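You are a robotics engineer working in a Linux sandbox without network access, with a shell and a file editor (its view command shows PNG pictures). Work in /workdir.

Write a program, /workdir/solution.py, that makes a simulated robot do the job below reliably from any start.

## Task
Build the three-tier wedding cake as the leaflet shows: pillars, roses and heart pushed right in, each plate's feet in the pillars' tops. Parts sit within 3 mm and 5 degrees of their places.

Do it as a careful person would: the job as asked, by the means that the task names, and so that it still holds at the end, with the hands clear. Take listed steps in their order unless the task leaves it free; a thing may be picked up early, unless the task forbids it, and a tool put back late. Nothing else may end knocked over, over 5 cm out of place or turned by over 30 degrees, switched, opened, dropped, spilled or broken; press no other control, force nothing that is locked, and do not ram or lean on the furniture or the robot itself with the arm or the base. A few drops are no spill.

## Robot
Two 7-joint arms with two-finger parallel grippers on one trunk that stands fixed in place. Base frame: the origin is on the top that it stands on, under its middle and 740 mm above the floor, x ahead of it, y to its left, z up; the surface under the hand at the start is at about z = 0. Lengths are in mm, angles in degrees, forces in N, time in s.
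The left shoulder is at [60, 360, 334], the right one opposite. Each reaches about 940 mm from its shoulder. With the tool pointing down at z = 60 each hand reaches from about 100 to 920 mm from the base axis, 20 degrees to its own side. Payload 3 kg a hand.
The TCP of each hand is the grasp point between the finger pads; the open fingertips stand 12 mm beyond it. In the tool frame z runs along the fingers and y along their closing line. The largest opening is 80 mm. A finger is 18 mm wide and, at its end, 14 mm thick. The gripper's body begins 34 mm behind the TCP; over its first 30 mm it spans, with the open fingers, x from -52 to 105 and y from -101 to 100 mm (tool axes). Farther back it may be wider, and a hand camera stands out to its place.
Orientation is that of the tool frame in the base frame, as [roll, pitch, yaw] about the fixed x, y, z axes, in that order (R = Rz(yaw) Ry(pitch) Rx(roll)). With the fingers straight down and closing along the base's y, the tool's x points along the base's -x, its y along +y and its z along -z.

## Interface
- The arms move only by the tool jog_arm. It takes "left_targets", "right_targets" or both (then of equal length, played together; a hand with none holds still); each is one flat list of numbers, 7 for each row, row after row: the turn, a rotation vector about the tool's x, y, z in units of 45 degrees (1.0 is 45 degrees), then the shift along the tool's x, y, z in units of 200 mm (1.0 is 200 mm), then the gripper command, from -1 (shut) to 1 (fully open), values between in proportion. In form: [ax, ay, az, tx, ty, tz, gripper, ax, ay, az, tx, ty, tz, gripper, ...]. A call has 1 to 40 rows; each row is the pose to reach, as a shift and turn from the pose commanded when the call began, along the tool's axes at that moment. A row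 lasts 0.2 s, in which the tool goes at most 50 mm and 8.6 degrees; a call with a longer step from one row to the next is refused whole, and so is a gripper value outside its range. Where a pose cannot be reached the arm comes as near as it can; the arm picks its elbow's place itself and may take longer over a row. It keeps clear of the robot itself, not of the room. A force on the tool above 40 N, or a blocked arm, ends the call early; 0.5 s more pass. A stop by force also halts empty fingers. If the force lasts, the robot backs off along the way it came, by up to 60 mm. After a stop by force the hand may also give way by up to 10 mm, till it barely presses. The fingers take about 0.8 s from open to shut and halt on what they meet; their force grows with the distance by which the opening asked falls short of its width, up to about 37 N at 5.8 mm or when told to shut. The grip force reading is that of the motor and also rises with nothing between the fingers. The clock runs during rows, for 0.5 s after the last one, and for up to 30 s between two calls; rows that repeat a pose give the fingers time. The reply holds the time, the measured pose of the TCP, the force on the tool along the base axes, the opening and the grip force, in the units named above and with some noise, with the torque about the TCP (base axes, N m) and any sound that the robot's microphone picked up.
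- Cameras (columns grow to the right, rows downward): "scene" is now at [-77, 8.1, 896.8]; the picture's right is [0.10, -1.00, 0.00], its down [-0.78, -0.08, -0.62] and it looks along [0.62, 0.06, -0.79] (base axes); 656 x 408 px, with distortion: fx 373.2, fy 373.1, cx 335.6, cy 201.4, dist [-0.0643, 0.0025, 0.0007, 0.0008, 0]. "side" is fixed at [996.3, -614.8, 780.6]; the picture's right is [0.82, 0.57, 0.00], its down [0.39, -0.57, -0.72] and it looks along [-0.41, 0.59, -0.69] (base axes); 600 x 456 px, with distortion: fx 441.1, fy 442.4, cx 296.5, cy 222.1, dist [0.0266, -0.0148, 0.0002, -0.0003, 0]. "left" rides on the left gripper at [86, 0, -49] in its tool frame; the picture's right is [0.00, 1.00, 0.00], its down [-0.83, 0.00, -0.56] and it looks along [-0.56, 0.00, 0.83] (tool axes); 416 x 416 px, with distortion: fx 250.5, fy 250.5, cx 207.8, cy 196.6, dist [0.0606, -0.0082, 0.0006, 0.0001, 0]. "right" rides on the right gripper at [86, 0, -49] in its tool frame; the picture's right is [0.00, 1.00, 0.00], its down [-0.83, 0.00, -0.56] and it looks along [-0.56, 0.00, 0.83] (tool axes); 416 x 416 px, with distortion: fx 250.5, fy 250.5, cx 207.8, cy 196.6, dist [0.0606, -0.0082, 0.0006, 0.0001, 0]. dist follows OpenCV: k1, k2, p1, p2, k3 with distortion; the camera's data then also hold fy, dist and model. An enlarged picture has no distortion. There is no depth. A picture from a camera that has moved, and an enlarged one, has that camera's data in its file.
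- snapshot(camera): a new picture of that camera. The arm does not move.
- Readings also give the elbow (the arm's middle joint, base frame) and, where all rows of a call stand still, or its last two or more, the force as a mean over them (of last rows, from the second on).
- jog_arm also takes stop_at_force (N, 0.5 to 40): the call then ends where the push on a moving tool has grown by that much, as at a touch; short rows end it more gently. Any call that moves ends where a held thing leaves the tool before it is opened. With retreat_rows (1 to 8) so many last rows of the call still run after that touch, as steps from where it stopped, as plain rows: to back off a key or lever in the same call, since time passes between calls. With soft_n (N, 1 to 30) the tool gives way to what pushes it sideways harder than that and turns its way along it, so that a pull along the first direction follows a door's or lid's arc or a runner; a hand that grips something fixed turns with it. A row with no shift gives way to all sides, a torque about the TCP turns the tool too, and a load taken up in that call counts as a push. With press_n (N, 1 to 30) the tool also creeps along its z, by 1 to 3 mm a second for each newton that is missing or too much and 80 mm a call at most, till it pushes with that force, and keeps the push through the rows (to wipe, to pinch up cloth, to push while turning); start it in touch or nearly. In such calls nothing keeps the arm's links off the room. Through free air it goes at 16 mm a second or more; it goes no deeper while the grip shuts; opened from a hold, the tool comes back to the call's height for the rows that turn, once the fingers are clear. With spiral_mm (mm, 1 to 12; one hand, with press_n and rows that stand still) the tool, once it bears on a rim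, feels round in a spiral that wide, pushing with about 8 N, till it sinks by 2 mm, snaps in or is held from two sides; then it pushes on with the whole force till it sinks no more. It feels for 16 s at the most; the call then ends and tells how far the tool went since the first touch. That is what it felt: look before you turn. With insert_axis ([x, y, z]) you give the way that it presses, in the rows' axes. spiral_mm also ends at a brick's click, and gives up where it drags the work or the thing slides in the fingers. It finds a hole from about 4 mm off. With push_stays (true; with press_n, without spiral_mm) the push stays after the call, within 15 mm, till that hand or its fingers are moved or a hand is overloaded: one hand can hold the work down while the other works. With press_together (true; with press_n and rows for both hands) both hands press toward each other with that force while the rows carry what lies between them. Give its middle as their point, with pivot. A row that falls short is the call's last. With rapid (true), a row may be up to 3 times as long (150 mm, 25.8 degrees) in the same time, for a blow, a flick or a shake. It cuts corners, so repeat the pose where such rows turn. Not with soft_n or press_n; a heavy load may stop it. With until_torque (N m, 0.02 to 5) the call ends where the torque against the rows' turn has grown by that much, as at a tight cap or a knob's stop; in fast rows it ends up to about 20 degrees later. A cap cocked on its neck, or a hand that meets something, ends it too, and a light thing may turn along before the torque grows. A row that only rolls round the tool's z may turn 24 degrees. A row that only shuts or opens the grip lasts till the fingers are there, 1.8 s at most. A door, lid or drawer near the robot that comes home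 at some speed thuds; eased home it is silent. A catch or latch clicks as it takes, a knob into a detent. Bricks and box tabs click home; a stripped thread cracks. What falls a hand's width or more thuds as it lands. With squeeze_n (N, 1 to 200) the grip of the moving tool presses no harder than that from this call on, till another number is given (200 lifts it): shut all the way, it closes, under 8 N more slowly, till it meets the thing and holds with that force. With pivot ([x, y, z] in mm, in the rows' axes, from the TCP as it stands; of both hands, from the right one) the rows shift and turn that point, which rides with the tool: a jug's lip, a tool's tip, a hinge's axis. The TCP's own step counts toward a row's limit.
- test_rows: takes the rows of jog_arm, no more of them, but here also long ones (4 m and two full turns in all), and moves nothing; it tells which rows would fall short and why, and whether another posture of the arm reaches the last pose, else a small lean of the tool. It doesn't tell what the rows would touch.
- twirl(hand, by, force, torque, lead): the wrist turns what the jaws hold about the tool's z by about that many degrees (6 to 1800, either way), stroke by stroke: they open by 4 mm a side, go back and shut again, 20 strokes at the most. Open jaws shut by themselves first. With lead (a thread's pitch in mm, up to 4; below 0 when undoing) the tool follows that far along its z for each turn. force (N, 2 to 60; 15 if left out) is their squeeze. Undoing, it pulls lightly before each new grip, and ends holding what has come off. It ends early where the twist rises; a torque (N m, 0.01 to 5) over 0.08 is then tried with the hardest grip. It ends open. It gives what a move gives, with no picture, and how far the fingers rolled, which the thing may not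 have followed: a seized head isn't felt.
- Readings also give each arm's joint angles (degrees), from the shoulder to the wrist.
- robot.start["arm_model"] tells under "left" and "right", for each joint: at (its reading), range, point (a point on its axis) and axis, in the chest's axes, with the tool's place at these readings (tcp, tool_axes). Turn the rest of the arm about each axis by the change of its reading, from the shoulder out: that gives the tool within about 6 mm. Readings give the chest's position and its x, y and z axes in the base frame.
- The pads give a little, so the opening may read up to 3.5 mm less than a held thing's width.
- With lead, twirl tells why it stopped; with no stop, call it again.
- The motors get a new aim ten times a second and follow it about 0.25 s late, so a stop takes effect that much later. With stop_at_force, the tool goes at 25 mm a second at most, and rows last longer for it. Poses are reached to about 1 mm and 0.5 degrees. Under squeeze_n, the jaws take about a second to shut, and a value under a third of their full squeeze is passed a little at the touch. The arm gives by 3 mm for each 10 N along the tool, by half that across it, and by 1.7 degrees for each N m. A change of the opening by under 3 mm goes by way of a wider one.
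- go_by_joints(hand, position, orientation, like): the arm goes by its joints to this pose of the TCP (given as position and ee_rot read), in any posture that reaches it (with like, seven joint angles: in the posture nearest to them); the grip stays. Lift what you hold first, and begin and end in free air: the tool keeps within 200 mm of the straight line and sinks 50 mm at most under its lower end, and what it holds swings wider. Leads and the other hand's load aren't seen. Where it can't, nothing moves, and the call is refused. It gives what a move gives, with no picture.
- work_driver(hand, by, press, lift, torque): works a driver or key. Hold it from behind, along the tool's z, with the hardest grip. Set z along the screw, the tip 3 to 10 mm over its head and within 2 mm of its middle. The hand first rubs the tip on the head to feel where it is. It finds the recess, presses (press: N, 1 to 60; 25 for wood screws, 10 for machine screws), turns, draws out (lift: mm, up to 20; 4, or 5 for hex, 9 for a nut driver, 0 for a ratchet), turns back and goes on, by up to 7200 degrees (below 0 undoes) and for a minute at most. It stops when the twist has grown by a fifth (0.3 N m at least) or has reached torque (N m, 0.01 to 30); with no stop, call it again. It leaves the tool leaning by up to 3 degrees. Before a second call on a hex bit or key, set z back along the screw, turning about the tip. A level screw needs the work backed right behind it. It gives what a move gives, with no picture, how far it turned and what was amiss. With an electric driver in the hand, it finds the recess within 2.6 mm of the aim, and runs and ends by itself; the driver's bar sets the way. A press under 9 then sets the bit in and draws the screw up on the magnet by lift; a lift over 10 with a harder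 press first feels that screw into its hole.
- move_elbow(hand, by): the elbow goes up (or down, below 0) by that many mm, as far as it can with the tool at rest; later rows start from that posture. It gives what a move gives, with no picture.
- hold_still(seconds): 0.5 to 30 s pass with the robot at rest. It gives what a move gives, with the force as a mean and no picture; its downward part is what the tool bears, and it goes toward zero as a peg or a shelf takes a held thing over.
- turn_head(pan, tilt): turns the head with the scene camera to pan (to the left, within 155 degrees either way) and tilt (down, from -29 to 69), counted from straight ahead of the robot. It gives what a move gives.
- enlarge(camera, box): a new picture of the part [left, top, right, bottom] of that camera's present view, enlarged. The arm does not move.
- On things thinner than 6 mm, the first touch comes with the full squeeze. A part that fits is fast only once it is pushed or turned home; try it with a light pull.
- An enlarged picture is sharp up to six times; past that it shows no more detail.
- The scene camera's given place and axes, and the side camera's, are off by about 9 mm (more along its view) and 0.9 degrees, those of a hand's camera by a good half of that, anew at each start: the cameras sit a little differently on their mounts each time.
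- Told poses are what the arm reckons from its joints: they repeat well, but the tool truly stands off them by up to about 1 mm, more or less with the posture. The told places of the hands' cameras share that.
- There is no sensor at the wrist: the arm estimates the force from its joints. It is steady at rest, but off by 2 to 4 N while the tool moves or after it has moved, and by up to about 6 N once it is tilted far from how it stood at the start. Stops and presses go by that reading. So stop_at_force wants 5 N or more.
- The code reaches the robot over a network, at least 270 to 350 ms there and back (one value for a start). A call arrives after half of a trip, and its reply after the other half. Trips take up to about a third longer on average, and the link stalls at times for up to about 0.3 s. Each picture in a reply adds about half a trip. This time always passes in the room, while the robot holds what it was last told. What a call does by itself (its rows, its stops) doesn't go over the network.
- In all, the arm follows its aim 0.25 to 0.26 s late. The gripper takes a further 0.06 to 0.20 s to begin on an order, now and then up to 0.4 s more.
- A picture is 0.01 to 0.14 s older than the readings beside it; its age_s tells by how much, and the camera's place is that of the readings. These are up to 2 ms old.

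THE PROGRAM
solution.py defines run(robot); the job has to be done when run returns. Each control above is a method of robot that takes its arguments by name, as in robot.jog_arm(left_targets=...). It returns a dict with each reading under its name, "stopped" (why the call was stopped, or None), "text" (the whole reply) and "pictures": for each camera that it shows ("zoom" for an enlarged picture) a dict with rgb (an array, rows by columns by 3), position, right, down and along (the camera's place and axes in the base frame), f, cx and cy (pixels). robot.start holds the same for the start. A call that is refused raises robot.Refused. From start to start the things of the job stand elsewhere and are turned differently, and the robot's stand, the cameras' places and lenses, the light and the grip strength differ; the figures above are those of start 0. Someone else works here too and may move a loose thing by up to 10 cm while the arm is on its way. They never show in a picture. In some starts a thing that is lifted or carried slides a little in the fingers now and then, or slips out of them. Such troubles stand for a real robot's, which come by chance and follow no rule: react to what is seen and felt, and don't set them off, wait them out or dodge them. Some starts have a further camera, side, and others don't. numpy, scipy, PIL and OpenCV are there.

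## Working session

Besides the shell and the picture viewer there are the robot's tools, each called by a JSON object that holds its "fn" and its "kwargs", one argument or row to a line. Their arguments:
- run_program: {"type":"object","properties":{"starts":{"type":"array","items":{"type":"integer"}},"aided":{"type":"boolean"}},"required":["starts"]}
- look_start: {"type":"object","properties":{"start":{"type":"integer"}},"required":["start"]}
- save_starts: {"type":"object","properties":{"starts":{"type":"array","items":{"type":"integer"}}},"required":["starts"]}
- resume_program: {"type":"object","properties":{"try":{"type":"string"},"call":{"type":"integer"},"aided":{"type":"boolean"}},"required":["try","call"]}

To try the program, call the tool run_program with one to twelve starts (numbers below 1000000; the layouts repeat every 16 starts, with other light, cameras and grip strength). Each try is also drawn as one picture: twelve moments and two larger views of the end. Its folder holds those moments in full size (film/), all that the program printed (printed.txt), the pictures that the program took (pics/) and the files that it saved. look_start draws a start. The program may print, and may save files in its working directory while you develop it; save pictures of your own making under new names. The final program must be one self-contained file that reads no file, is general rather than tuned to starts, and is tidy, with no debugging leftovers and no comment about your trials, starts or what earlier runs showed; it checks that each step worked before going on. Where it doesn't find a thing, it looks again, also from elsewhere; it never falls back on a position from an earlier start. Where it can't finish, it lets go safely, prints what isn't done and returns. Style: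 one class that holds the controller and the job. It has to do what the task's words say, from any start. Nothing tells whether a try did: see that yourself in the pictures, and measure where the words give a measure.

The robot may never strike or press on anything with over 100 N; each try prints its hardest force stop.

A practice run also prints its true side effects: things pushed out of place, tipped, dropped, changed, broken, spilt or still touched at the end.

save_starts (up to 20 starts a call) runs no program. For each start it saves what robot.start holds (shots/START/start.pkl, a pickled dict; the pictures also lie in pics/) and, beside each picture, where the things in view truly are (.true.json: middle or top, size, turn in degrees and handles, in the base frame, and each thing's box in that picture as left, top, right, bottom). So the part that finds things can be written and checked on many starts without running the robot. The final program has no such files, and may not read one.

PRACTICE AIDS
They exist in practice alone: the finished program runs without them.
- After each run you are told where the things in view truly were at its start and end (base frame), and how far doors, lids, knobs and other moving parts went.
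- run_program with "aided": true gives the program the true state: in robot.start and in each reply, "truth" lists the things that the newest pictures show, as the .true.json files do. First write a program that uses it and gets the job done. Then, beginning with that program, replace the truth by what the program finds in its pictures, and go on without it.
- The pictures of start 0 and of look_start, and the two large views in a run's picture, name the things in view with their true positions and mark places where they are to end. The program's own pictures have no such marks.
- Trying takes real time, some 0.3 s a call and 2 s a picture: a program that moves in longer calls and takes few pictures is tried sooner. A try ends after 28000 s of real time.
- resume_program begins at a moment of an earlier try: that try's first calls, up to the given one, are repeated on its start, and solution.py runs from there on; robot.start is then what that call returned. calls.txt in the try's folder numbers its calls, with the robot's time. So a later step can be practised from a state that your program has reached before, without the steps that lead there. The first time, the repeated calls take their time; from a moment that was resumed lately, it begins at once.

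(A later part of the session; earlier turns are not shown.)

```bash
cd /workdir && cat src/a_head.py src/b_kinds.py src/c_motion.py
```

```text
"""Builds the three-tier wedding cake: roses, tall pillars, middle tier, short pillars, top tier, heart.

Lengths are in mm and angles in degrees. Poses are 4x4 matrices in a world frame whose z = 0 is the table top.
A peg part's frame has its origin at the peg's tip and z along the part; a tier's frame lies in the middle of its
top, with x toward one of its pillars or feet.
"""
from itertools import combinations, product
from types import SimpleNamespace

import cv2
import numpy as np
from scipy.optimize import least_squares
from scipy.spatial.transform import Rotation


def frame(at=(0, 0, 0), yaw=0, pitch=0, roll=0):
    pose = np.eye(4)
    pose[:3, :3] = Rotation.from_euler("xyz", [roll, pitch, yaw], degrees=True).as_matrix()
    pose[:3, 3] = at
    return pose


def twist(motion):
    """Poses from rows of [shift, rotation vector in degrees]."""
    motion = np.asarray(motion, float)
    poses = np.zeros(motion.shape[:-1] + (4, 4))
    poses[..., :3, :3] = Rotation.from_rotvec(np.radians(motion[..., 3:6])).as_matrix()
    poses[..., :3, 3] = motion[..., :3]
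    poses[..., 3, 3] = 1
    return poses


def moved(pose, by):
    pose = pose.copy()
    pose[:3, 3] += by
    return pose


def carry(pose, points):
    """Points given in a frame (or in each of a stack of frames), expressed in the frame's parent."""
    return np.asarray(points, float) @ np.swapaxes(pose[..., :3, :3], -1, -2) + pose[..., None, :3, 3]


def turn_between(a, b):
    """The rotation vector, in degrees about the axes of a, that turns a into b."""
    return np.degrees(Rotation.from_matrix(a[:3, :3].T @ b[:3, :3]).as_rotvec())


def apart(a, b):
    return norm(a[:3, 3] - b[:3, 3]), norm(turn_between(a, b))


def line(a, b, step=45, turn=8):
    """Evenly spaced poses after a, up to and with b."""
    shift, angle = apart(a, b)
    parts = np.arange(1, max(1, int(np.ceil(max(shift / step, angle / turn)))) + 1)[:, None]
    motion = np.r_[(inv(a) @ b)[:3, 3], turn_between(a, b)]
    return list(a @ twist(motion * parts / len(parts)))


def glide(a, b):
    """Closely spaced poses after a, up to and with b, on a straight line that begins and ends slowly."""
    parts = np.linspace(0, 1, int(6 + 1.1 * np.sqrt(apart(a, b)[0]) + apart(a, b)[1] / 8))[1:, None]
    return list(a @ twist(np.r_[(inv(a) @ b)[:3, 3], turn_between(a, b)] * parts ** 2 * (3 - 2 * parts)))


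def spun(pose, toward):
    """The pose turned about its own z until its x points as nearly as it can in a direction."""
    return pose @ frame(yaw=heading(np.asarray(toward) @ pose[:3, :3]))


def tilt(pose):
    """The angle between a frame's z and the vertical."""
    return np.degrees(np.arccos(np.clip(pose[2, 2], -1, 1)))


def heading(vector):
    return np.degrees(np.arctan2(vector[1], vector[0]))


def wrap(angle, period=360):
    return (angle + period / 2) % period - period / 2


def ring(radius, count, z=0, start=0):
    angles = np.radians(start + np.arange(count) * 360 / count)
    return np.c_[radius * np.cos(angles), radius * np.sin(angles), np.full(count, z)]


def lattice(*axes):
    return np.stack(np.meshgrid(*axes, indexing="ij"), -1).reshape(-1, len(axes)).astype(float)


def shell(low, high, spacing, margin):
    """Points over the faces of a box, each with the margin that it has to keep from obstacles."""
    points = lattice(*[np.linspace(a, b, int(np.ceil((b - a) / spacing)) + 1) for a, b in zip(low, high)])
    points = points[((points == low) | (points == high)).any(1)]
    return np.c_[points, np.full(len(points), margin)]


def box(pose, half):
    return SimpleNamespace(into=inv(pose), half=np.array(half, float), round=False, pad=0)


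def drum(pose, radius, low, high, pad=0):
    return SimpleNamespace(into=inv(pose @ frame((0, 0, (low + high) / 2))), round=True, pad=pad,
                           half=np.array([radius, (high - low) / 2]))


def distance(solid, points):
    """The signed distance of points from a box or drum."""
    local = np.abs(carry(solid.into, points))
    if solid.round:
        local = np.c_[np.hypot(local[:, 0], local[:, 1]), local[:, 2]]
    out = local - solid.half
    return np.sqrt((np.maximum(out, 0) ** 2).sum(1)) + np.minimum(out.max(1), 0) - solid.pad


norm, inv = np.linalg.norm, np.linalg.inv
HANDS = ("left", "right")
OTHER = {"left": "right", "right": "left"}
SIDE = {"left": 1, "right": -1}
UP = np.array([0.0, 0.0, 1.0])
DOWN = np.diag([-1.0, 1.0, -1.0, 1.0])
TABLE = box(frame((500, 0, -100)), (2000, 2000, 100))
WALL = box(frame((500, 1190, 0)), (2000, 500, 2000))
NEAR_SIDE = box(frame((200, 0, 140)), (200, 600, 140))

# The gripper in its tool frame: palm, housing, side box, camera, flange and its handle, and one finger.
PALM = np.concatenate([shell(*part) for part in [
    ((-21, -100, -50), (21, 100, -34), 13, 3), ((-30, -103, -110), (30, 103, -55), 19, 4),
    ((-53, -19, -84), (-29, 19, -44), 13, 3), ((72, -16, -84), (108, 16, -48), 12, 4),
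    ((-42, -42, -185), (42, 42, -110), 21, 6), ((-30, -98, -160), (30, 98, -110), 25, 6)]])
FINGER = np.concatenate([shell((-9, 0, -6), (9, 13.5, 12.3), 6.5, 1), shell((-10, 10, -34), (10, 25, -20), 8, 1.5)])
PAD_MIDDLE = 3.6
# Spheres round the forearm: distance back from the wrist, offset to the inner side, radius.
FOREARM = np.array([(0, -10, 50), (0, 40, 48), (0, 88, 48), (50, 100, 42), (100, 100, 42), (150, 75, 45),
                    (200, 35, 55), (250, 0, 62), (310, 0, 62), (380, 0, 65)], float)


def turned(*profile, at=(0, 0, 0)):
    """A convex solid of revolution about z from pairs of height and radius, as its corner points."""
    return np.concatenate([ring(radius, 20 if radius < 30 else 48, z) for z, radius in profile]) + at


def slab(pose, half):
    return carry(pose, lattice(*[(-size, size) for size in half]))


def kind(name, colour, pieces, solids, stances, **more):
    """What is known of a sort of thing: convex pieces for its outline, solids for its bulk, the ways it can rest."""
    chance = np.random.default_rng(0)
    sizes = np.array([np.sort(np.ptp(piece, axis=0))[1:].prod() for piece in pieces])
    chosen = [pieces[i] for i in chance.choice(len(pieces), 60, p=sizes / sizes.sum())]
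    core = np.array([chance.dirichlet((0.7, 0.7, 0.7)) @ chance.choice(piece, 3, replace=False) for piece in chosen])
    bulk = np.concatenate([piece[::max(len(piece) // 16, 1)] for piece in pieces])
    _, width, length = np.sort(np.ptp(np.concatenate(pieces), axis=0))
    return SimpleNamespace(**{"faces": [], "grips": [], "count": 1, "sure": 0.3, "round": False, "peg": 0, **more}, name=name,
                           colour=colour, pieces=pieces, solids=solids, stances=stances, core=core, width=width,
                           length=length, middle=core.mean(0), bulk=np.c_[bulk, np.ones(len(bulk))])


def grips_across(height, width, opening, spins, cost=0):
    """Grips across a part's axis at this height, with the tool leaning from that axis by more or less."""
    return [SimpleNamespace(tool=frame((0, 0, height), spin, lean) @ DOWN @ frame((0, 0, -depth)), family=(lean, depth, width),
                            width=width, opening=opening, cost=cost + 0.6 * abs(lean) + 4 * (depth - PAD_MIDDLE))
            for spin, depth in product(spins, (PAD_MIDDLE, 8))
            for lean in (0, 15, -15, 30, -30, 42, -42, 52, -52, 62, -62, 75, -75, 90, -90, 135, -135)]


def peg_part(name, colour, pieces, peg, lying, **more):
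    """A part with a peg: it stands in its block or on its tip, or it lies with its tip at a height and a slope."""
    solids = [drum(np.eye(4), np.hypot(*piece[:, :2].T).max(), piece[:, 2].min(), piece[:, 2].max()) for piece in pieces]
    stances = [frame((0, 0, z), yaw) for z in (BLOCK_HEIGHT - peg, 0) for yaw in range(0, 1 if more["round"] else 180, 12)]
    stances += [frame((0, 0, lying[0]), yaw, 0, lying[1]) for yaw in range(0, 360, 12)]
    return kind(name, colour, pieces, solids, stances, peg=peg, **more)


def pillar(name, colour, peg, height, **more):
    pieces = [turned((0, 3), (6, 5.9), (peg, 5.9)), turned((peg, 13), (peg + 4.5, 13)),
              turned((peg + 4.5, 10.5), (peg + 8.5, 10.5)), turned((peg + 8.5, 9), (height - 11, 9)),
              turned((height - 12, 9), (height - 8, 12), (height, 12))]
    lengthwise = [SimpleNamespace(tool=frame((0, 0, (peg + height) / 2), spin, 0, 90) @ frame((0, 0, -20)), family=None,
                                  width=height - peg, opening=height - peg + 12, cost=90) for spin in SPINS]
    return peg_part(name, colour, pieces, peg, (13.5, 91), faces=[ring(4.6, 20, height)], height=height, count=3,
                    round=True, grips=grips_across(height - 23, 17.5, 33, SPINS) + lengthwise, squeeze=12, **more)


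def tier(name, radius, height, plate, top, sockets, feet=0, base=4, **more):
    """A cake of this radius and height on a plate; top is the height of its top where it waits."""
    pieces = [turned((-height, radius), (-4, radius), (0, radius - 4)), turned((-height - base, plate), (-height, plate))]
    solids = [drum(np.eye(4), radius + 2, -height, 0), drum(np.eye(4), plate, -height - base, -height)]
    stances = [frame((0, 0, top), 180)]
    if feet:
        pieces += [turned((-FOOT, 2.3), (0, 3.2), at=at) for at in ring(feet, 3, -height - base)]
        stances.append(frame((0, 0, height + base + FOOT), 180))
    return kind(name, "pale", pieces, solids, stances, radius=radius, plate=plate, top=top, height=height + base,
                sockets=sockets, round=True, sure=0.5, **more)


def block(name, half):
    return kind(name, "wood", [slab(frame(), half)], [box(frame(), half)],
                [frame((0, 0, half[2]), yaw) for yaw in range(0, 180, 6)], faces=[slab(frame(), half)[1::2]])


BLOCK_HEIGHT, RISER_HEIGHT, FOOT, SPINS = 44, 36, 7, range(0, 360, 15)
TALL_SEATS, ROSE_SEATS, SHORT_SEATS, HEART_SEAT = ring(48, 3), ring(79, 3, start=60), ring(32, 3), np.zeros((1, 3))
BOTTOM = tier("bottom tier", 100, 76, 122, 88, np.r_[TALL_SEATS, ROSE_SEATS], base=12)
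MIDDLE = tier("middle tier", 63, 55, 79, 95, SHORT_SEATS, feet=48, riser=52)
TOP = tier("top tier", 37.5, 45, 53, 85, HEART_SEAT, feet=32, riser=39, squeeze=4.5, grips=[
    SimpleNamespace(tool=frame((0, 0, -15), yaw) @ DOWN, width=70, opening=80, cost=0) for yaw in range(30, 360, 60)])
TALL = pillar("tall pillar", "pale", 36, 96, tier=BOTTOM, seats=TALL_SEATS, sure=0.45)
SHORT = pillar("short pillar", "gold", 28, 73, tier=MIDDLE, seats=SHORT_SEATS)
ROSE = peg_part("rose", "rose", [turned((0, 1.5), (3, 3), (22, 3)), turned((22, 8), (27, 9)),
                                 turned((27, 9), (35, 14.5), (43, 16.6), (47, 14), (49, 8))],
                22, (3, 72), tier=BOTTOM, seats=ROSE_SEATS, count=3, round=True, squeeze=12,
                grips=grips_across(41, 32, 45, SPINS))
HALF_HEART = np.r_[turned((-2.75, 12.5), (2.75, 12.5))[:, [0, 2, 1]] + (11.5, 0, 62.5), [(0, -2.75, 36), (0, 2.75, 36)]]
HEART = peg_part("heart", "gold", [turned((0, 1.5), (3, 3), (40, 3)), turned((22, 8), (25, 8), (27, 4)),
                                   HALF_HEART, HALF_HEART * (-1, 1, 1)],
                 22, (10, 95), tier=TOP, seats=HEART_SEAT, round=False, squeeze=12,
                 grips=grips_across(59, 5, 24, (0, 180)) + grips_across(62, 48, 60, (90, 270), cost=40))
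PILLAR_BLOCK = block("pillar block", (95, 55, BLOCK_HEIGHT / 2))
FLOWER_BLOCK = block("flower block", (125, 30, BLOCK_HEIGHT / 2))
BOARD = frame((30, 0, 133), 0, -26.5), (1.5, 210, 148.5)
LEAFLET = kind("leaflet", "pale", [slab(*BOARD)], [box(*BOARD), box(frame((-55, 0, 100)), (45, 160, 100))],
               [frame(yaw=yaw) for yaw in range(-45, 46, 5)])
KINDS = BOTTOM, MIDDLE, LEAFLET, TOP, PILLAR_BLOCK, FLOWER_BLOCK, ROSE, SHORT, HEART, TALL

HOVER = 25  # how high over its place a thing is first looked at
CRADLE_GAP = 60  # the opening of the fingers that hold the middle tier's plate between their sides
# Where to look for things: hand, point, slants, range and directions of view; first the whole table, then closer.
ANY_WAY = range(0, 360, 30)
STATIONS = [("right", (630, -190, 0), (0, 12), 480, ANY_WAY), ("left", (620, 300, 0), (0, 12), 480, ANY_WAY),
            ("right", (420, -200, 80), (25, 10), 440, range(120, 250, 30))]
STATIONS += [("left" if y > 0 else "right", (x, y, 0), (slant, 12), 420, ANY_WAY)
             for slant in (0, 25) for y in (130, -90, 380, -340) for x in (720, 460)]


class Setback(Exception):
    """A step did not go as planned."""


class CakeBuilder:
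    def __init__(self, robot):
        self.robot = robot
        self.reading = robot.start
        self.random = np.random.default_rng(0)
        self.things, self.fixtures, self.overviews, self.given_up = [], [], [], []
        self.arms = {hand: self.describe_arm(hand) for hand in HANDS}

    # ---------------------------------------------------------------- the arms

    def describe_arm(self, hand):
        start = self.robot.start
        model, camera = start["arm_model"][hand], start["pictures"][hand]
        chest, tool, lens = np.eye(4), np.eye(4), np.eye(4)
        chest[:3] = np.c_[np.transpose(start["chest axes"]), start["chest position"]]
        tool[:3] = np.c_[np.transpose(model["tool_axes"]), model["tcp"]]
        lens[:3] = np.c_[camera["right"], camera["down"], camera["along"], camera["position"]]
        points = carry(chest, model["point"])
        axes = np.array(model["axis"]) @ chest[:3, :3].T
        axes /= norm(axes, axis=1, keepdims=True)
        screws = np.zeros((7, 4, 4))
        screws[:, :3, :3] = np.cross(np.eye(3), axes[:, None])
        screws[:, :3, 3] = np.cross(points, axes)
        told = frame(start[hand + "_position"], *start[hand + "_ee_rot"][::-1])
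        return SimpleNamespace(
            points=points, axes=axes, screws=screws, squares=screws @ screws, tool=chest @ tool,
            zero=np.array(model["at"]), limits=np.array(model["range"]).T + [[5], [-5]],
            camera=camera, mount=inv(told) @ lens, skew=np.eye(4), focus=1.0, icing=np.log([210, 200, 180]), bias=np.zeros(3),
            aim=told, gap=80.0, load=None)

    def call(self, control, **arguments):
        reply = getattr(self.robot, control)(**arguments)
        if "left_position" in reply:
            self.reading = reply
        return reply

    def tool(self, hand):
        at = self.reading[hand + "_position"] + self.arms[hand].bias
        return frame(at, *self.reading[hand + "_ee_rot"][::-1])

    def joints(self, hand):
        return np.array(self.reading[hand + "_joint angles"], float)

    def gap(self, hand):
        return self.reading[hand + "_finger_gap"]

    def jog(self, paths, step=45, turn=8, rest=1, **options):
        """Moves one or both tools through their lists of poses. Returns whether the moves went all the way."""
        rows = {}
        for hand, path in paths.items():
            poses = [self.arms[hand].aim] + list(path)
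            rows[hand] = [pose for a, b in zip(poses, poses[1:]) for pose in line(a, b, step, turn)]
        count = max(map(len, rows.values())) + rest
        for first in range(0, count, 40):
            for hand, poses in rows.items():
                arm, targets = self.arms[hand], []
                part = [poses[min(i, len(poses) - 1)] for i in range(first, min(first + 40, count))]
                for pose in part:
                    targets += [*turn_between(arm.aim, pose) / 45, *(inv(arm.aim) @ pose)[:3, 3] / 200, arm.gap / 40 - 1]
                options[hand + "_targets"] = [float(value) for value in targets]
                arm.aim = part[-1]
            stopped = self.call("jog_arm", **options)["stopped"]
            short = any(np.greater(apart(self.tool(hand), self.arms[hand].aim), (6, 3)).any() for hand in rows)
            if stopped or short:
                for hand in rows:
                    self.arms[hand].aim = self.tool(hand)
                return False
        return True

    def move(self, hand, *path, **options):
        if not self.jog({hand: path}, **options):
            raise Setback(f"the {hand} hand did not get where it should")

    def ease(self, hand, *path, **options):
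        """A short, exact move, which takes out what is left between the commanded and the measured pose."""
        lag = inv(self.tool(hand)) @ self.arms[hand].aim
        return self.jog({hand: [pose @ lag for pose in path]}, **options)

    def grip(self, hand, gap, force=200):
        """Opens or shuts the fingers and returns the opening that they reach."""
        self.arms[hand].gap = gap
        self.jog({hand: [self.arms[hand].aim]}, rest=0 if gap else 3, squeeze_n=force)
        return self.gap(hand)

    # ---------------------------------------------------------------- kinematics

    def forward(self, hand, joints):
        """The tool's pose and each joint's place and axis at these joint angles."""
        arm = self.arms[hand]
        angles = np.radians(joints - arm.zero)[:, None, None]
        links = np.eye(4) + np.sin(angles) * arm.screws + (1 - np.cos(angles)) * arm.squares
        links[0, :3, 3] += arm.bias
        for i in range(1, 7):
            links[i] = links[i - 1] @ links[i]
        points = carry(links, arm.points[:, None])[:, 0]
        return links[6] @ arm.tool, points, (links[:, :3, :3] @ arm.axes[:, :, None])[:, :, 0]

    def inverse(self, hand, goal, joints, swivel=None):
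        """Joint angles for a pose, found from the given ones; with swivel the elbow is drawn to that side."""
        low, high = self.arms[hand].limits
        for attempt in range(45):
            pose, points, axes = self.forward(hand, joints)
            spin = cv2.Rodrigues(goal[:3, :3] @ pose[:3, :3].T)[0][:, 0]
            error = np.r_[(goal[:3, 3] - pose[:3, 3]) / 300, spin]
            jacobian = np.r_[np.cross(axes, pose[:3, 3] - points).T / 300, axes.T]
            solver = jacobian.T @ inv(jacobian @ jacobian.T + 1e-3 * np.eye(6))
            change = np.degrees(solver @ error)
            if swivel is not None and attempt < 25:
                pull = (np.array([0, 0, swivel, 0, 0, 0, 0]) - joints) * [0.1, 0, 0.5, 0, 0.2, 0, 0]
                pull += np.maximum(low + 20 - joints, 0) - np.maximum(joints - high + 20, 0)
                change += pull - solver @ jacobian @ pull
            if norm(error) < 3e-3 and np.abs(change).max() < 0.7:
                return joints
            joints = np.clip(joints + change / max(1, np.abs(change).max() / 20), low, high)
        return None

    def roll(self, hand, pose):
        """Roughly the angle of the last joint at a pose."""
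        bearing = heading(pose[:3, 3] - self.arms[hand].points[1])
        return wrap(SIDE[hand] * (heading(pose[:3, 1]) - 90 - bearing) + 45) - 45

    def postures(self, hand, goal):
        """The postures that reach a pose, the more natural ones first."""
        shoulder = self.arms[hand].points[1]
        if norm(goal[:3, 3] - 210 * goal[:3, 2] - shoulder) > 815:
            return
        bearing, roll = -SIDE[hand] * heading(goal[:3, 3] - shoulder), self.roll(hand, goal)
        for swivel in (0, 50, -50):
            for wrist in (roll, -45 + (-150 if roll > -45 else 150)):
                seed = np.clip([bearing, 15, 0, 110, 0, 70, wrist], *self.arms[hand].limits)
                joints = self.inverse(hand, goal, seed, swivel)
                if joints is not None:
                    yield joints
                    break
            else:
                return

    def follow(self, hand, poses, joints):
        """The postures in which the arm would pass along a path, or None if it cannot."""
        way = [joints]
        for a, b in zip(poses, poses[1:]):
            for pose in line(a, b, 45, 15):
                way.append(self.inverse(hand, pose, way[-1]))
                if way[-1] is None:
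                    return None
        return way

    # ---------------------------------------------------------------- clearance and planning

    def limbs(self, hand, joints):
        """Spheres (x, y, z, radius) that cover the forearm and the wrist."""
        pose, points, axes = self.forward(hand, joints)
        back = axes[4] * np.sign(axes[4] @ (points[3] - points[4]))
        forearm = points[4] + FOREARM[:, :2] @ np.array([back, -SIDE[hand] * axes[5]])
        wrist = carry(pose, [(0, 0, -165), (0, 0, -205), (0, 0, -245)])
        return np.r_[np.c_[forearm, FOREARM[:, 2]], np.c_[wrist, np.full(3, 50)]]

    @staticmethod
    def gripper_solids(pose, gap):
        parts = [((0, 0, -42), (21, 100, 8)), ((0, 0, -105), (30, 103, 55)), ((-41, 0, -64), (12, 19, 20))]
        for side in (1, -1):
            parts += [((0, side * (gap / 2 + 7), 3), (9.5, 7.5, 10)), ((0, side * (gap / 2 + 14), -20), (10, 12, 14))]
        return [box(pose @ frame(at), half) for at, half in parts]

    def arm_solids(self, hand, joints=None, pad=20):
        joints = self.joints(hand) if joints is None else joints
        pose = self.forward(hand, joints)[0]
        solids = [drum(frame(ball[:3]), 0, 0, 0, ball[3]) for ball in self.limbs(hand, joints)]
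        solids += self.gripper_solids(pose, self.gap(hand)) + [box(pose @ frame((90, 0, -66)), (18, 16, 18))]
        for solid in solids:
            solid.pad += pad
        return solids

    @staticmethod
    def solids(thing):
        into = inv(thing.pose)
        return [SimpleNamespace(**{**vars(solid), "into": solid.into @ into}) for solid in thing.kind.solids]

    def clutter(self, *spared):
        return [solid for thing in self.things if not any(thing is other for other in spared)
                for solid in self.solids(thing)]

    def obstacles(self, *spared):
        """The table first, then the wall and the things; until the leaflet is found, all the room it might take."""
        return [TABLE, WALL] + self.fixtures + self.clutter(*spared) + ([] if self.having(LEAFLET) else [NEAR_SIDE])

    @staticmethod
    def hand_points(gap, load=None):
        finger = FINGER + [0, gap / 2, 0, 0]
        points = [PALM, finger, finger * [1, -1, 1, 1]]
        if load is not None:
            points.append(np.c_[carry(load.grasp, load.kind.bulk[:, :3]), load.kind.bulk[:, 3]])
        return np.concatenate(points)

    @staticmethod
    def clearance(balls, solids, pose=np.eye(4), enough=40):
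        """The least distance between the solids and spheres that are given in the frame of pose."""
        points, radii = carry(pose, balls[:, :3]), balls[:, 3]
        middle = (points.min(0) + points.max(0))[None] / 2
        extent = (norm(points - middle, axis=1) + radii).max()
        for solid in solids:
            if distance(solid, middle)[0] - extent < enough:
                enough = min(enough, (distance(solid, points) - radii).min())
        return enough

    def plan(self, hand, options, solids, gap=None, spare=10):
        """Yields the options that the arm can carry out, best first, each with the posture for its first pose.

        An option has a path of poses and a cost; room of less than spare mm round the hand adds to the cost.
        """
        waiting = sorted(options, key=lambda option: option.cost)
        for option in waiting:
            option.room = None
        while waiting:
            option = waiting.pop(0)
            if option.room is None:
                option.room, points = spare, self.hand_points(getattr(option, "gap", gap or self.gap(hand)))
                for pose in sorted(option.path, key=lambda pose: pose[2, 3]):
                    if option.room >= 0 and self.clearance(points, solids[:1], pose) >= 0:
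                        option.room = self.clearance(points, solids[1:], pose, option.room)
                    else:
                        option.room = -1
                if option.room >= 0:
                    option.cost += 100 * (1 - option.room / spare) ** 2
                    waiting = sorted([option] + waiting, key=lambda option: option.cost)
                continue
            for option.joints in self.postures(hand, option.path[0]):
                option.way = self.follow(hand, option.path, option.joints)
                if option.way and all(self.clearance(self.limbs(hand, q), solids) > 8 for q in option.way):
                    yield option
                    break

    def effort(self, hand, pose):
        """A cost for getting the tool to a pose, which is higher for a twisted wrist and for a long reach."""
        arm, roll, wrist = self.arms[hand], self.roll(hand, pose), pose[:3, 3] - 210 * pose[:3, 2]
        return (0.1 * abs(roll - self.joints(hand)[6]) + max(abs(roll + 45) - 125, 0) + 0.03 * norm(pose[:3, 3] - arm.aim[:3, 3])
                + 0.2 * max(norm(wrist - arm.points[1]) - 680, 0) + 0.1 * max(-SIDE[hand] * wrist[1] - 100, 0))

    def route(self, hand, goal, joints, solids):
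        """A way up, across and down to a pose: the poses across, and the posture after them."""
        arm = self.arms[hand]
        points = self.hand_points(self.gap(hand), arm.load)

        def room(q):
            return min(self.clearance(points, solids, self.forward(hand, q)[0], 20),
                       self.clearance(self.limbs(hand, q), solids, enough=20))

        ends = (arm.aim, self.joints(hand)), (goal, joints)
        least = [min(room(q) - 3, 0) for _, q in ends]
        for detour, height in product((False, True), (0, 170, 240, 320, 400, 480)):
            tops, corners = [], []
            for (pose, q), allowed in zip(ends, least):
                for rise in np.linspace(1, 0, 4) * max(height - pose[2, 3], 0):
                    way = self.follow(hand, [pose, moved(pose, rise * UP)], q)
                    if way and all(room(q) >= allowed for q in way[1:]):
                        break
                tops.append(moved(pose, rise * UP))
                corners.append(way[-1] if way else q)
            if detour:
                corners.insert(1, next(self.postures(hand, self.parking(hand, height))))
            across = [q for a, b in zip(corners, corners[1:])
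                      for q in np.linspace(a, b, int(np.abs(b - a).max() / 4) + 3)[1:]]
            need = np.minimum(15, np.minimum(np.arange(len(across)) * 3 + room(corners[0]),
                                             np.arange(len(across))[::-1] * 3 + room(corners[-1])) - 2)
            if all(room(q) >= wanted for q, wanted in zip(across, need)):
                poses = [tops[0]]
                path = [self.forward(hand, q)[0] for q in across[:-1]] + [tops[1]]
                for pose, later in zip(path, path[1:]):
                    if np.greater(apart(poses[-1], later), (45, 8)).any():
                        poses.append(pose)
                return poses + [tops[1]], corners[-1]
        return None

    def travel(self, hand, goal, joints):
        """Takes the tool round all known things to a pose; the other arm makes way if it has to."""
        arm, other = self.arms[hand], OTHER[hand]
        route = self.route(hand, goal, joints, self.obstacles() + self.arm_solids(other))
        if route is None and not self.is_parked(other) and norm(goal - self.parking(hand)) > 1:
            self.park(other)
            route = self.route(hand, goal, joints, self.obstacles() + self.arm_solids(other))
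        if route is None:
            raise Setback(f"there is no free way for the {hand} hand")
        poses, posture = route
        arrived = self.jog({hand: poses if norm(poses[0] - arm.aim) > 0.01 else poses[1:]})
        if not arrived and self.reading["stopped"]:
            raise Setback(f"the {hand} hand met something on its way")
        if not arrived or norm(self.limbs(hand, self.joints(hand)) - self.limbs(hand, posture), axis=1).max() > 60:
            angles = Rotation.from_matrix(poses[-1][:3, :3]).as_euler("xyz", degrees=True)
            reply = self.call("go_by_joints", hand=hand, position=(poses[-1][:3, 3] - arm.bias).tolist(),
                              orientation=angles.tolist(), like=posture.tolist())
            arm.aim = self.tool(hand) if reply["stopped"] else poses[-1]
        if norm(goal - arm.aim) > 0.01:
            self.move(hand, goal)

    @staticmethod
    def parking(hand, height=420):
        return frame((340, 530 * SIDE[hand], max(height, 420))) @ DOWN

    def is_parked(self, hand):
        return apart(self.arms[hand].aim, self.parking(hand))[0] < 5

    def park(self, hand):
        if not self.is_parked(hand):
            self.travel(hand, self.parking(hand), next(self.postures(hand, self.parking(hand))))

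    def go(self, hand, option):
        """Goes to the start of a planned path, after parking the other arm if that stands in the path."""
        solids = self.arm_solids(OTHER[hand], pad=30)
        points = self.hand_points(self.gap(hand))
        if any(min(self.clearance(points, solids, self.forward(hand, q)[0]),
                   self.clearance(self.limbs(hand, q), solids)) < 0 for q in option.way):
            self.park(OTHER[hand])
        self.travel(hand, option.path[0], option.joints)
```

```bash
cd /workdir && cat src/d_look.py src/e_fit.py src/f_find.py
```

```text
    # ---------------------------------------------------------------- pictures

    def photo(self, hand, point=None, size=0):
        """A picture from a hand's camera: all that it sees, or a field size mm wide round a point."""
        arm = self.arms[hand]
        width = arm.camera["rgb"].shape[0]
        corner, side = np.zeros(2), width
        if point is not None:
            x, y, depth = carry(inv(self.tool(hand) @ arm.mount @ arm.skew), [point])[0]
            side = np.clip(size * arm.camera["f"] / depth, width / 6, width)
            middle = np.array([x, y]) * arm.camera["f"] / depth + [arm.camera["cx"], arm.camera["cy"]]
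            corner = np.clip(middle - side / 2, 0, width - side)
        picture = self.call("enlarge", camera=hand, box=[int(v) for v in (*corner, *corner + side)])["pictures"]["zoom"]
        told = np.eye(4)
        told[:3] = np.c_[picture["right"], picture["down"], picture["along"], picture["position"]]
        view = SimpleNamespace(hand=hand, told=told, rgb=picture["rgb"].astype(np.float32), told_f=picture["f"],
                               middle=np.array([picture["cx"], picture["cy"]]), maps={}, grippers=[
                solid for side in HANDS
                for solid in self.gripper_solids(self.tool(side), self.gap(side))])
        return self.rectify(view)

    def rectify(self, view):
        """Gives a picture its camera's pose and focal length as far as they are calibrated."""
        arm = self.arms[view.hand]
        view.pose, view.f = moved(view.told @ arm.skew, arm.bias), view.told_f * arm.focus
        return view

    @staticmethod
    def project(view, points):
        local = carry(inv(view.pose), points)
        return local[..., :2] / np.maximum(local[..., 2:], 1) * view.f + view.middle

    @staticmethod
    def unproject(view, pixels, z):
        """Where the rays through these pixels meet the level z."""
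        rays = np.c_[(pixels - view.middle) / view.f, np.ones(len(pixels))] @ view.pose[:3, :3].T
        return view.pose[:3, 3] + rays * ((z - view.pose[2, 3]) / np.minimum(rays[:, 2:], -1e-3))

    @staticmethod
    def sample(image, pixels, outside=0):
        flat = pixels.reshape(-1, pixels.shape[-2], 2).astype(np.float32)
        values = cv2.remap(image, flat, None, cv2.INTER_LINEAR, borderValue=(outside,) * 4)
        return values.reshape(pixels.shape[:-1] + image.shape[2:])

    def viewpoints(self, hand, point, slants, ranges, solids, yaws=range(0, 360, 30), near=25):
        """Options for looking at a point, slanted from the vertical by so much, with nothing in the line of sight."""
        arm, options = self.arms[hand], []
        for (i, slant), (j, reach), yaw in product(enumerate(slants), enumerate(ranges), yaws):
            lens = frame(point, yaw + 90, 0, 180 - slant) @ frame((0, 0, -reach))
            sight = np.linspace(point, lens[:3, 3], int(reach / 10))[int(near / 10):-3]
            if self.clearance(np.c_[sight, np.linspace(0, 4, len(sight))], solids, enough=1) > 0:
                pose = lens @ inv(arm.mount @ arm.skew)
                options.append(SimpleNamespace(path=[pose], yaw=yaw, cost=12 * (i + j) + self.effort(hand, pose)))
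        return options

    def look(self, hand, point, size, slants=(34, 20, 48), ranges=(230, 290), at=None, **more):
        """Brings a hand's camera to bear on a point (of the thing at) and takes a picture."""
        options = self.viewpoints(hand, point, slants, ranges, self.obstacles(at), **more)
        option = next(self.plan(hand, options, self.obstacles(), spare=25), None)
        if option is None:
            raise Setback(f"the {hand} camera cannot look at {np.round(point)}")
        self.go(hand, option)
        return self.photo(hand, point, size)

    # ---------------------------------------------------------------- holes and the cameras' calibration

    def holes(self, view, z):
        """The round dark holes in bright level surfaces at the height z: rows of x, y, z and radius."""
        grey = cv2.GaussianBlur(view.rgb.mean(2), (0, 0), 0.7)
        scale = view.f / norm(self.unproject(view, np.array([grey.shape]) / 2, z)[0] - view.pose[:3, 3])
        ground = cv2.morphologyEx(grey, cv2.MORPH_CLOSE, np.ones((int(12 * scale) * 2 + 3,) * 2, np.uint8))
        shade = grey / (ground + 1)
        count, labels, stats, _ = cv2.connectedComponentsWithStats((shade < 0.75).astype(np.uint8))
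        spokes, found = ring(1, 32), []
        for label in np.nonzero((stats[:, 4] > 6) & (stats[:, 4] < 500 * scale ** 2))[0]:
            rows, columns = np.nonzero(labels == label)
            points = self.unproject(view, np.c_[columns, rows], z)
            centre = points.mean(0)
            spread = np.sqrt(np.maximum(np.linalg.eigvalsh(np.cov(points[:, :2].T)), 0)) * 2
            radius = spread.mean()
            if shade[rows, columns].min() > 0.5 or spread[0] < 0.7 * spread[1] or not 2.5 < radius < 11:
                continue
            for _ in range(2):
                steps = np.linspace(radius - 2 - 1 / scale, radius + 2 + 2 / scale, 80)
                values = self.sample(grey, self.project(view, centre + spokes[:, None] * steps[:, None]))
                outer = values[:, -8:].mean(1, keepdims=True)
                radii = steps[-1 - np.argmax(values[:, ::-1] < 0.8 * outer, 1)]
                terms = np.c_[spokes[:, :2], np.ones(len(spokes))]
                *shift, radius = circle = np.linalg.lstsq(terms, radii, rcond=None)[0]
                centre[:2] += shift
            if np.std(radii - terms @ circle) < 0.3 + 0.3 / scale and outer.min() > 0.7 * outer.max():
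                found.append([*centre, radius])
        return np.array(found).reshape(-1, 4)

    @staticmethod
    def triangle(holes, radius, tolerance=0.08):
        """The frame of three big holes that lie evenly round a circle, with x to the one nearest the robot."""
        best, pose = tolerance, None
        for three in combinations(holes[holes[:, 3] > 6, :3], 3):
            centre = np.mean(three, 0)
            arms = (three - centre)[:, :2] @ [1, 1j]
            error = np.abs(np.abs(arms) / radius - 1).max()
            if error < best:
                best, pose = error, frame(centre, 180 + wrap(np.angle((arms ** 3).sum(), deg=True) / 3 - 180, 120))
        return pose

    def calibrate(self, hand, tier):
        """Finds how the camera really sits on the hand from several views of the bottom tier's six holes."""
        arm, sightings = self.arms[hand], []
        pattern = BOTTOM.sockets
        bearing = heading(tier.pose[:3, 3] - arm.points[1])
        for turn, slant, reach in (-140, 22, 300), (-80, 42, 230), (-10, 45, 300), (25, 15, 220), (85, 30, 260):
            yaws = bearing + SIDE[hand] * turn + np.array([-12, 0, 12])
            try:
                view = self.look(hand, tier.pose[:3, 3], 215, (slant, 34), (reach, 320), tier, yaws=yaws)
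            except Setback:
                continue
            holes = self.holes(view, BOTTOM.top)
            pose = self.triangle(holes, norm(pattern[0]))
            if pose is not None:
                tier.pose = pose
                gaps = norm(carry(pose, pattern)[:, None] - holes[:, :3], axis=2)
                seen = gaps.min(1) < 5
                sightings.append((view, pattern[seen], self.project(view, holes[gaps.argmin(1)[seen], :3])))
        if len(sightings) < 4:
            raise Setback("the bottom tier's holes were not seen often enough")

        def misfit(x):
            arm.skew, arm.focus, errors = twist(x[:6]), 1 + x[6] / 100, [x[:7] / [60, 60, 60, 6, 6, 6, 6]]
            for view, points, pixels in sightings:
                seen = self.project(self.rectify(view), carry(frame(x[7:10], x[10]), points))
                errors.append((seen - pixels).ravel() * 250 / view.f)
            return np.concatenate(errors)

        arm.bias = np.zeros(3)
        start = np.r_[np.zeros(7), tier.pose[:3, 3], 180 + wrap(heading(tier.pose[:3, 0]) - 180, 120)]
        result = least_squares(misfit, start, loss="soft_l1", f_scale=0.3)
        error = np.sqrt(np.mean(misfit(result.x) ** 2))
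        if error > 0.6:
            arm.skew, arm.focus = np.eye(4), 1.0
            raise Setback(f"the {hand} camera's views of the bottom tier do not agree")
        spots = carry(tier.pose, np.r_[ring(25, 24), ring(65, 24)])
        icing = np.concatenate([self.sample(view.rgb, self.project(view, spots)) for view, _, _ in sightings])
        arm.icing = np.log(icing[icing.max(1) <= min(245, np.median(icing.max(1)))] + 4).mean(0)
        return frame(result.x[7:10], result.x[10])

    # ---------------------------------------------------------------- finding shapes in pictures

    def colour(self, view, name):
        """How much each pixel has the named colour, from 0 to 1, judged against the cake's icing."""
        if name not in view.maps:
            light = np.log(cv2.GaussianBlur(view.rgb, (0, 0), 0.8) + 4) - self.arms[view.hand].icing
            red, blue = light[..., 0] - light[..., 1], light[..., 2] - light[..., 1]
            margins = {
                "table": [(blue - red - 0.24) / 0.1],
                "pale": [(0.24 - blue + red) / 0.1, (0.1 - red) / 0.08, (blue + 0.12) / 0.08, (light[..., 1] + 0.65) / 0.25],
                "wood": [(red - 0.08) / 0.1, (-0.07 - blue) / 0.16, (red + 0.52 * blue) / 0.05],
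                "gold": [(-0.2 - blue) / 0.16, (-0.5 * blue - red) / 0.05, (red + 0.02) / 0.05],
                "rose": [np.maximum(np.minimum(red - 0.42, blue), np.minimum(-0.03 - red, -0.1 - blue)) / 0.15]}[name]
            view.maps[name] = np.clip(np.min(margins, 0) + 0.5, 0, 1).astype(np.float32)
        return view.maps[name]

    def edges(self, view, name, blur):
        """At one scale: the picture's gradient tensor, and the gradient of the named colour."""
        def slopes(image):
            image = cv2.GaussianBlur(image, (0, 0), blur) * (blur * 2.5 / 8)
            return cv2.Sobel(image, -1, 1, 0), cv2.Sobel(image, -1, 0, 1)

        if blur not in view.maps:
            x, y = slopes(np.log(view.rgb + 25))
            view.maps[blur] = np.dstack([(x * x).sum(2), (x * y).sum(2), (y * y).sum(2)])
        if (name, blur) not in view.maps:
            view.maps[name, blur] = np.dstack(slopes(self.colour(view, name)))
        return view.maps[blur], view.maps[name, blur]

    def visible(self, view, points, solids):
        """Which points lie inside the picture with nothing in front of them."""
        pixels = self.project(view, points)
        seen = ((pixels > 3) & (pixels < view.rgb.shape[0] - 4)).all(1)
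        rays = view.pose[:3, 3] - points
        reach = norm(rays, axis=1).min()
        steps = np.r_[1.5, np.arange(5, 40, 5), np.arange(40, reach - 35, 9)][:, None, None]
        sight = points + steps * rays / norm(rays, axis=1, keepdims=True)
        bundle = sight.mean(1)
        girth = norm(sight - bundle[:, None], axis=2).max(1)
        for solid in solids + view.grippers:
            near = distance(solid, bundle) < girth
            if near.any():
                seen &= distance(solid, sight[near].reshape(-1, 3)).reshape(-1, len(points)).min(0) > 0
        return seen

    def outline(self, view, sort, pose, solids):
        """Visible points on a thing's outline, in its own frame, with their outward normals in the picture."""
        faces = [face for face in sort.faces if carry(inv(pose), [view.pose[:3, 3]])[0, 2] > face[0, 2] + 30]
        hulls = []
        for piece in sort.pieces + faces:
            pixels = self.project(view, carry(pose, piece))
            order = cv2.convexHull(pixels.astype(np.float32), returnPoints=False)[:, 0]
            order = np.r_[order, order[0]]
            along = np.diff(pixels[order], axis=0)
            normals = along[:, ::-1] * (1, -1) / (norm(along, axis=1, keepdims=True) + 1e-9)
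            hulls.append((piece[order], np.r_[0, np.cumsum(norm(along, axis=1))], normals,
                          (normals * pixels[order[:-1]]).sum(1)))
        spacing = sum(hull[1][-1] for hull in hulls) / 220
        points, outward = [], []
        for i, (corners, lengths, normals, _) in enumerate(hulls):
            stations = np.arange(spacing / 2, lengths[-1], spacing)
            spots = np.column_stack([np.interp(stations, lengths, column) for column in corners.T])
            normals = normals[np.searchsorted(lengths, stations) - 1]
            beyond = self.project(view, carry(pose, spots)) + 0.7 * normals
            free = np.ones(len(spots), bool)
            for j, hull in enumerate(hulls[:len(sort.pieces)]):
                if j != i and i < len(sort.pieces):
                    free &= (beyond @ hull[2].T - hull[3]).max(1) > 0
            points.append(spots[free])
            outward.append(normals[free] * (-1 if i >= len(sort.pieces) and sort.peg else 1))
        points, outward = np.concatenate(points), np.concatenate(outward)
        seen = self.visible(view, carry(pose, points), solids)
        return points[seen], outward[seen]

    def match(self, view, sort, poses, outline, blur):
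        """How well each point of the outline lies on an edge of the picture, for each of the poses."""
        points, (x, y) = outline[0], outline[1].T
        pixels = self.project(view, carry(poses, points))
        tensor, slope = (self.sample(image, pixels) for image in self.edges(view, sort.colour, blur))
        across = tensor[..., 0] * x * x + 2 * tensor[..., 1] * x * y + tensor[..., 2] * y * y
        across, along = np.sqrt(np.abs([across, tensor[..., 0] + tensor[..., 2] - across]))
        edge = across / (across + 0.15) - along / (along + 0.15)
        return edge - 0.5 * (slope[..., 0] * x + slope[..., 1] * y)

    def fit(self, sort, pose, views, spread, solids, axes=np.eye(4), rounds=10):
        """The pose near the given one at which a thing's outline suits the pictures best, and how well it does.

        spread says by how much the pose may be off: three shifts and three turns, in the given axes.
        """
        pivot = axes.copy()
        pivot[:3, 3] = carry(pose, [sort.middle])[0]
        local, spread = inv(pivot) @ pose, np.array(spread, float)
        mean, shape = np.zeros(6), np.eye(6)
        for step in range(rounds):
            if step % 3 == 0:
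                outlines = [self.outline(view, sort, pivot @ twist(mean * spread) @ local, solids) for view in views]
                seen = [(view, outline) for view, outline in zip(views, outlines) if len(outline[0]) > 15]
                if not seen:
                    return pose, 0.0
            trials = mean + self.random.standard_normal((300 if step < 2 else 120, 6)) @ shape.T
            poses = pivot @ twist(trials * spread) @ local
            scores = -0.002 * (trials ** 2).sum(1)
            for view, outline in seen:
                scatter = np.median(self.project(view, carry(poses[:30], outline[0][::8])).std(0).max(1))
                blur = 2 ** int(np.clip(np.log2(scatter + 1e-9) - 0.5, 0, 3))
                scores += self.match(view, sort, poses, outline, blur).mean(1) / len(seen)
            best = trials[np.argsort(-scores)[:16]]
            mean = best.mean(0)
            shape = np.linalg.cholesky(0.9 * np.cov(best.T) + 0.2 * shape @ shape.T + 1e-9 * np.eye(6))
        pose = pivot @ twist(mean * spread) @ local
        return pose, self.quality(sort, pose, views, solids)

    def quality(self, sort, pose, views, solids):
        """How surely the pictures show the thing at this pose: near 0 for not at all, over 0.4 for plainly."""
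        marks = []
        for view in views:
            outline, core = self.outline(view, sort, pose, solids), carry(pose, sort.core)
            core = core[self.visible(view, core, solids)]
            if len(outline[0]) > 15 and len(core) > 5:
                filled = self.sample(self.colour(view, sort.colour), self.project(view, core)).mean()
                blur = 1.5 if view.f < 2.2 * norm(core[0] - view.pose[:3, 3]) else 3
                scores, normals = self.match(view, sort, pose[None], outline, blur)[0], outline[1]
                pinned = np.linalg.eigvalsh(normals.T * np.maximum(scores, 0.01) @ normals)
                typical = np.sort(scores)[len(scores) // 10:-len(scores) // 4].mean()
                marks.append(typical * min(1, filled / 0.7) * min(1, 5 * pinned[0] / pinned[1], len(core) / 18))
        return float(np.mean(marks)) if marks else 0.0

    def guesses(self, sort, view, levels):
        """Poses of rest, on surfaces at these levels, in which a thing would cover a patch of its colour."""
        solids, mask = self.clutter(), self.colour(view, sort.colour)
        scale = view.f / (view.pose[2, 3] - 40)
        stride = max(1, int(sort.width * scale / 6))
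        small = cv2.resize(mask, None, fx=0.25, fy=0.25, interpolation=cv2.INTER_AREA)
        standout = mask - 0.8 * cv2.resize(cv2.GaussianBlur(small, (0, 0), 0.1 * sort.width * scale), mask.shape)
        pixels = np.argwhere(cv2.blur(standout, (stride, stride))[::stride, ::stride] > 0.22)[:, ::-1] * stride
        found = []
        for level, stance in product(levels, sort.stances if len(pixels) else []):
            middle, neck = carry(moved(stance, level * UP), [sort.middle, (sort.peg + 3) * UP])
            spots = self.unproject(view, pixels, middle[2])
            spots = spots[(np.abs(spots[:, :2] - (560, 40)) < (400, 640)).all(1)]
            for solid in solids:
                spots = spots[(distance(solid, spots) > 0) & (distance(solid, spots + neck - middle) > 0)]
            if level:
                spots = spots[np.min([distance(solid, spots * (1, 1, 0) + (0, 0, level - 2)) for solid in solids], 0) < 0]
            if len(spots):
                shifts = spots - middle + level * UP
                scores = self.sample(standout, self.project(view, carry(stance, sort.core) + shifts[:, None])).mean(1)
                found += [(scores[i], moved(stance, shifts[i])) for i in np.argsort(-scores)[:25] if scores[i] > 0.1]
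        return [pose for _, pose in sorted(found, key=lambda guess: -guess[0])]

    def search(self, sort, view, count, levels):
        """Where a picture may show further things of a sort: pairs of pose and quality."""
        tried, found = [], []
        for pose in self.guesses(sort, view, levels):
            spot = carry(pose, [sort.middle])[0]
            if len(tried) < 4 * count + 3 and not any(norm(spot - other) < 0.8 * sort.width and pose[:3, 2] @ axis > 0.5
                                                      and abs(spot[2] - other[2]) < 5 for other, axis in tried):
                tried.append((spot, pose[:3, 2]))
                size, turn = 2 + sort.width / 14, 0 if sort.round and tilt(pose) < 45 else 6
                found.append(self.fit(sort, pose, [view], (size, size, 0, 0, 0, turn), self.clutter(), rounds=7))
        return found

    # ---------------------------------------------------------------- keeping track of the things

    def having(self, sort):
        return [thing for thing in self.things if thing.kind is sort]

    def add(self, sort, pose, placed=False):
        self.things.append(SimpleNamespace(kind=sort, pose=pose, placed=placed, studied=placed))
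        return self.things[-1]

    def forget(self, thing):
        self.things = [other for other in self.things if other is not thing]

    @staticmethod
    def centre(sort, pose):
        return carry(pose, [sort.middle])[0]

    def carriers(self, sort):
        return [hand for hand, arm in self.arms.items() if arm.load is not None and arm.load.kind is sort]

    def missing(self, sort):
        return sort.count - len(self.carriers(sort)) - len(self.having(sort))

    @staticmethod
    def nearer_first(point):
        return HANDS if point[1] > 0 else HANDS[::-1]

    def take_stock(self, view, sorts, levels):
        """Drops the loose things that a picture shows to be gone, then adds the missing ones that it shows."""
        for thing in [thing for thing in self.things if not thing.placed]:
            sort, solids = thing.kind, self.clutter(thing)
            if (self.visible(view, carry(thing.pose, sort.core), solids).mean() > 0.7
                    and self.fit(sort, thing.pose, [view], (2, 2, 0, 0, 0, 1), solids, rounds=6)[1] < 0.15):
                self.forget(thing)
        for sort in filter(self.missing, sorts):
            hits = self.search(sort, view, self.missing(sort), levels if sort.peg else (0,))
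            for pose, mark in sorted(hits, key=lambda hit: -hit[1]):
                core = carry(pose, sort.core)
                if mark > 0.25 and self.missing(sort) and not any(
                        self.covered(view, core, other) for other in self.things if other.kind.colour == sort.colour):
                    close = self.photo(view.hand, core.mean(0), 1.3 * sort.length + 50)
                    pose, mark = self.fit(sort, pose, [close], self.slack(sort, pose, 2, 0), self.clutter(), rounds=8)
                    if mark > sort.sure:
                        self.add(sort, pose)

    def covered(self, view, points, thing):
        """Whether most of these points fall on a known thing of a like size in the picture."""
        hull = cv2.convexHull(self.project(view, carry(thing.pose, thing.kind.bulk[:, :3])).astype(np.float32))
        inside = [cv2.pointPolygonTest(hull, tuple(pixel), False) > 0 for pixel in self.project(view, points)]
        return np.mean(inside) > 0.5 and thing.kind.width < 3 * np.ptp(points, axis=0).max()

    @staticmethod
    def slack(sort, pose, across, up):
        """How far a thing at rest may be off a pose, for a fit: an upright one stays upright."""
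        lean = 0 if tilt(pose) < 1 else 4
        return across, across, up, lean, lean, 0 if sort.round and not lean else 4

    def scan(self, sorts=KINDS):
        """Looks over the table from one station after another until nothing of these sorts is missing."""
        for number, (hand, point, slants, reach, yaws) in enumerate(STATIONS):
            if not any(map(self.missing, sorts)):
                break
            try:
                if self.arms[OTHER[hand]].aim[2, 3] < 300:
                    self.park(OTHER[hand])
                view = self.look(hand, np.array(point), 2000, slants, (reach,), yaws=yaws, near=200)
            except Setback:
                continue
            self.overviews.append(view)
            tops = {round(thing.pose[2, 3]) for sort in (BOTTOM, MIDDLE, TOP) for thing in self.having(sort)}
            self.take_stock(view, sorts, (0, 12, BLOCK_HEIGHT, *tops) if number > 2 else (0,))
        blocks = [solid for thing in self.things if thing.kind.colour == "wood" for solid in self.solids(thing)]
        for part in [thing for thing in self.things if thing.kind.peg and not thing.studied]:
            if tilt(part.pose) > 1 or all(distance(solid, part.pose[None, :3, 3])[0] > -5 for solid in blocks):
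                self.study(part)

    def study(self, part):
        """Makes out, from two sides, how a part that is out of its block lies, and what is next to it."""
        sort, spot = part.kind, self.centre(part.kind, part.pose)
        hand = self.nearer_first(spot)[0]
        views = [self.look(hand, spot, 230, (25, 12, 40), (260, 320), part)]
        yaws = heading(views[0].pose[:3, 2]) + np.r_[70:300:20]
        views.append(self.look(hand, spot, 230, (30, 42, 15), (260, 320), part, yaws=yaws))
        self.forget(part)
        for thing in self.things:
            if not thing.placed and norm(self.centre(thing.kind, thing.pose) - spot) < 130:
                pose, mark = self.fit(thing.kind, thing.pose, views, self.slack(thing.kind, thing.pose, 2, 0), self.clutter(thing))
                thing.pose = self.squared(thing.kind, pose) if mark > thing.kind.sure else thing.pose
        level = max(carry(part.pose, sort.bulk[:, :3])[:, 2].min(), 0) if tilt(part.pose) > 45 else 0
        hits = [hit for view in views for hit in self.search(sort, view, 1, {0, level if level > 8 else 0})]
        best = sort.sure, None
        for pose in [part.pose] + [pose for pose, _ in sorted(hits, key=lambda hit: -hit[1])[:5]]:
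            if norm(self.centre(sort, pose) - spot) < 60:
                for lean in (0, 10) if tilt(pose) < 1 else (10,):
                    turn = 0 if sort.round and not lean else 8
                    pose, mark = self.fit(sort, pose, views, (4, 4, 5, lean, lean, turn), self.clutter(), rounds=14)
                    best = max(best, (mark - lean / 200, pose), key=lambda entry: entry[0])
        if best[1] is not None:
            self.add(sort, self.squared(sort, best[1])).studied = True

    @staticmethod
    def squared(sort, pose):
        """A round part's pose with its x level, since its turn about its own axis means nothing."""
        return spun(pose, np.cross(UP, pose[:3, 2])) if sort.round and tilt(pose) > 1 else pose

    def refit(self, thing, views):
        """Brings a thing's pose up to date from these pictures; it is forgotten if the last one does not show it."""
        sort, solids = thing.kind, self.clutter(thing)
        pose, _ = self.fit(sort, thing.pose, views, self.slack(sort, thing.pose, 3, 1.5 * (len(views) > 1)), solids)
        if self.quality(sort, pose, views[-1:], solids) < 0.6 * sort.sure:
            self.forget(thing)
            raise Setback(f"the {sort.name} is no longer where it was")
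        thing.pose = spun(pose, thing.pose[:3, 0]) if sort.round else pose

    def loose(self, sort):
        """The things of a sort that are still to be placed, upright ones first."""
        self.scan([other for other in KINDS if not any(other is lost for lost in self.given_up)])
        self.given_up = [other for other in KINDS if self.missing(other) and not other.grips and other is not MIDDLE]
        things = [thing for thing in self.having(sort) if not thing.placed]
        if not things:
            raise Setback(f"no {sort.name} was found")
        return sorted(things, key=lambda thing: (round(tilt(thing.pose) / 30), thing.studied))

    def orient(self):
        """Finds the bottom tier, calibrates both cameras on it and ties both arms to one frame."""
        self.things = []
        self.scan([BOTTOM])
        if self.missing(BOTTOM):
            raise Setback("the bottom tier was not found")
        tier = self.things[0]
        poses = {hand: self.calibrate(hand, tier) for hand in HANDS[::-1]}
        middle = np.mean([pose[:3, 3] for pose in poses.values()], 0)
        tier.pose = frame((*middle[:2], BOTTOM.top), heading(sum(pose[:3, 0] for pose in poses.values())))
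        tier.placed, self.overviews = True, []
        for hand, arm in self.arms.items():
            arm.bias = tier.pose[:3, 3] - poses[hand][:3, 3]
            arm.aim = moved(arm.aim, arm.bias)
```

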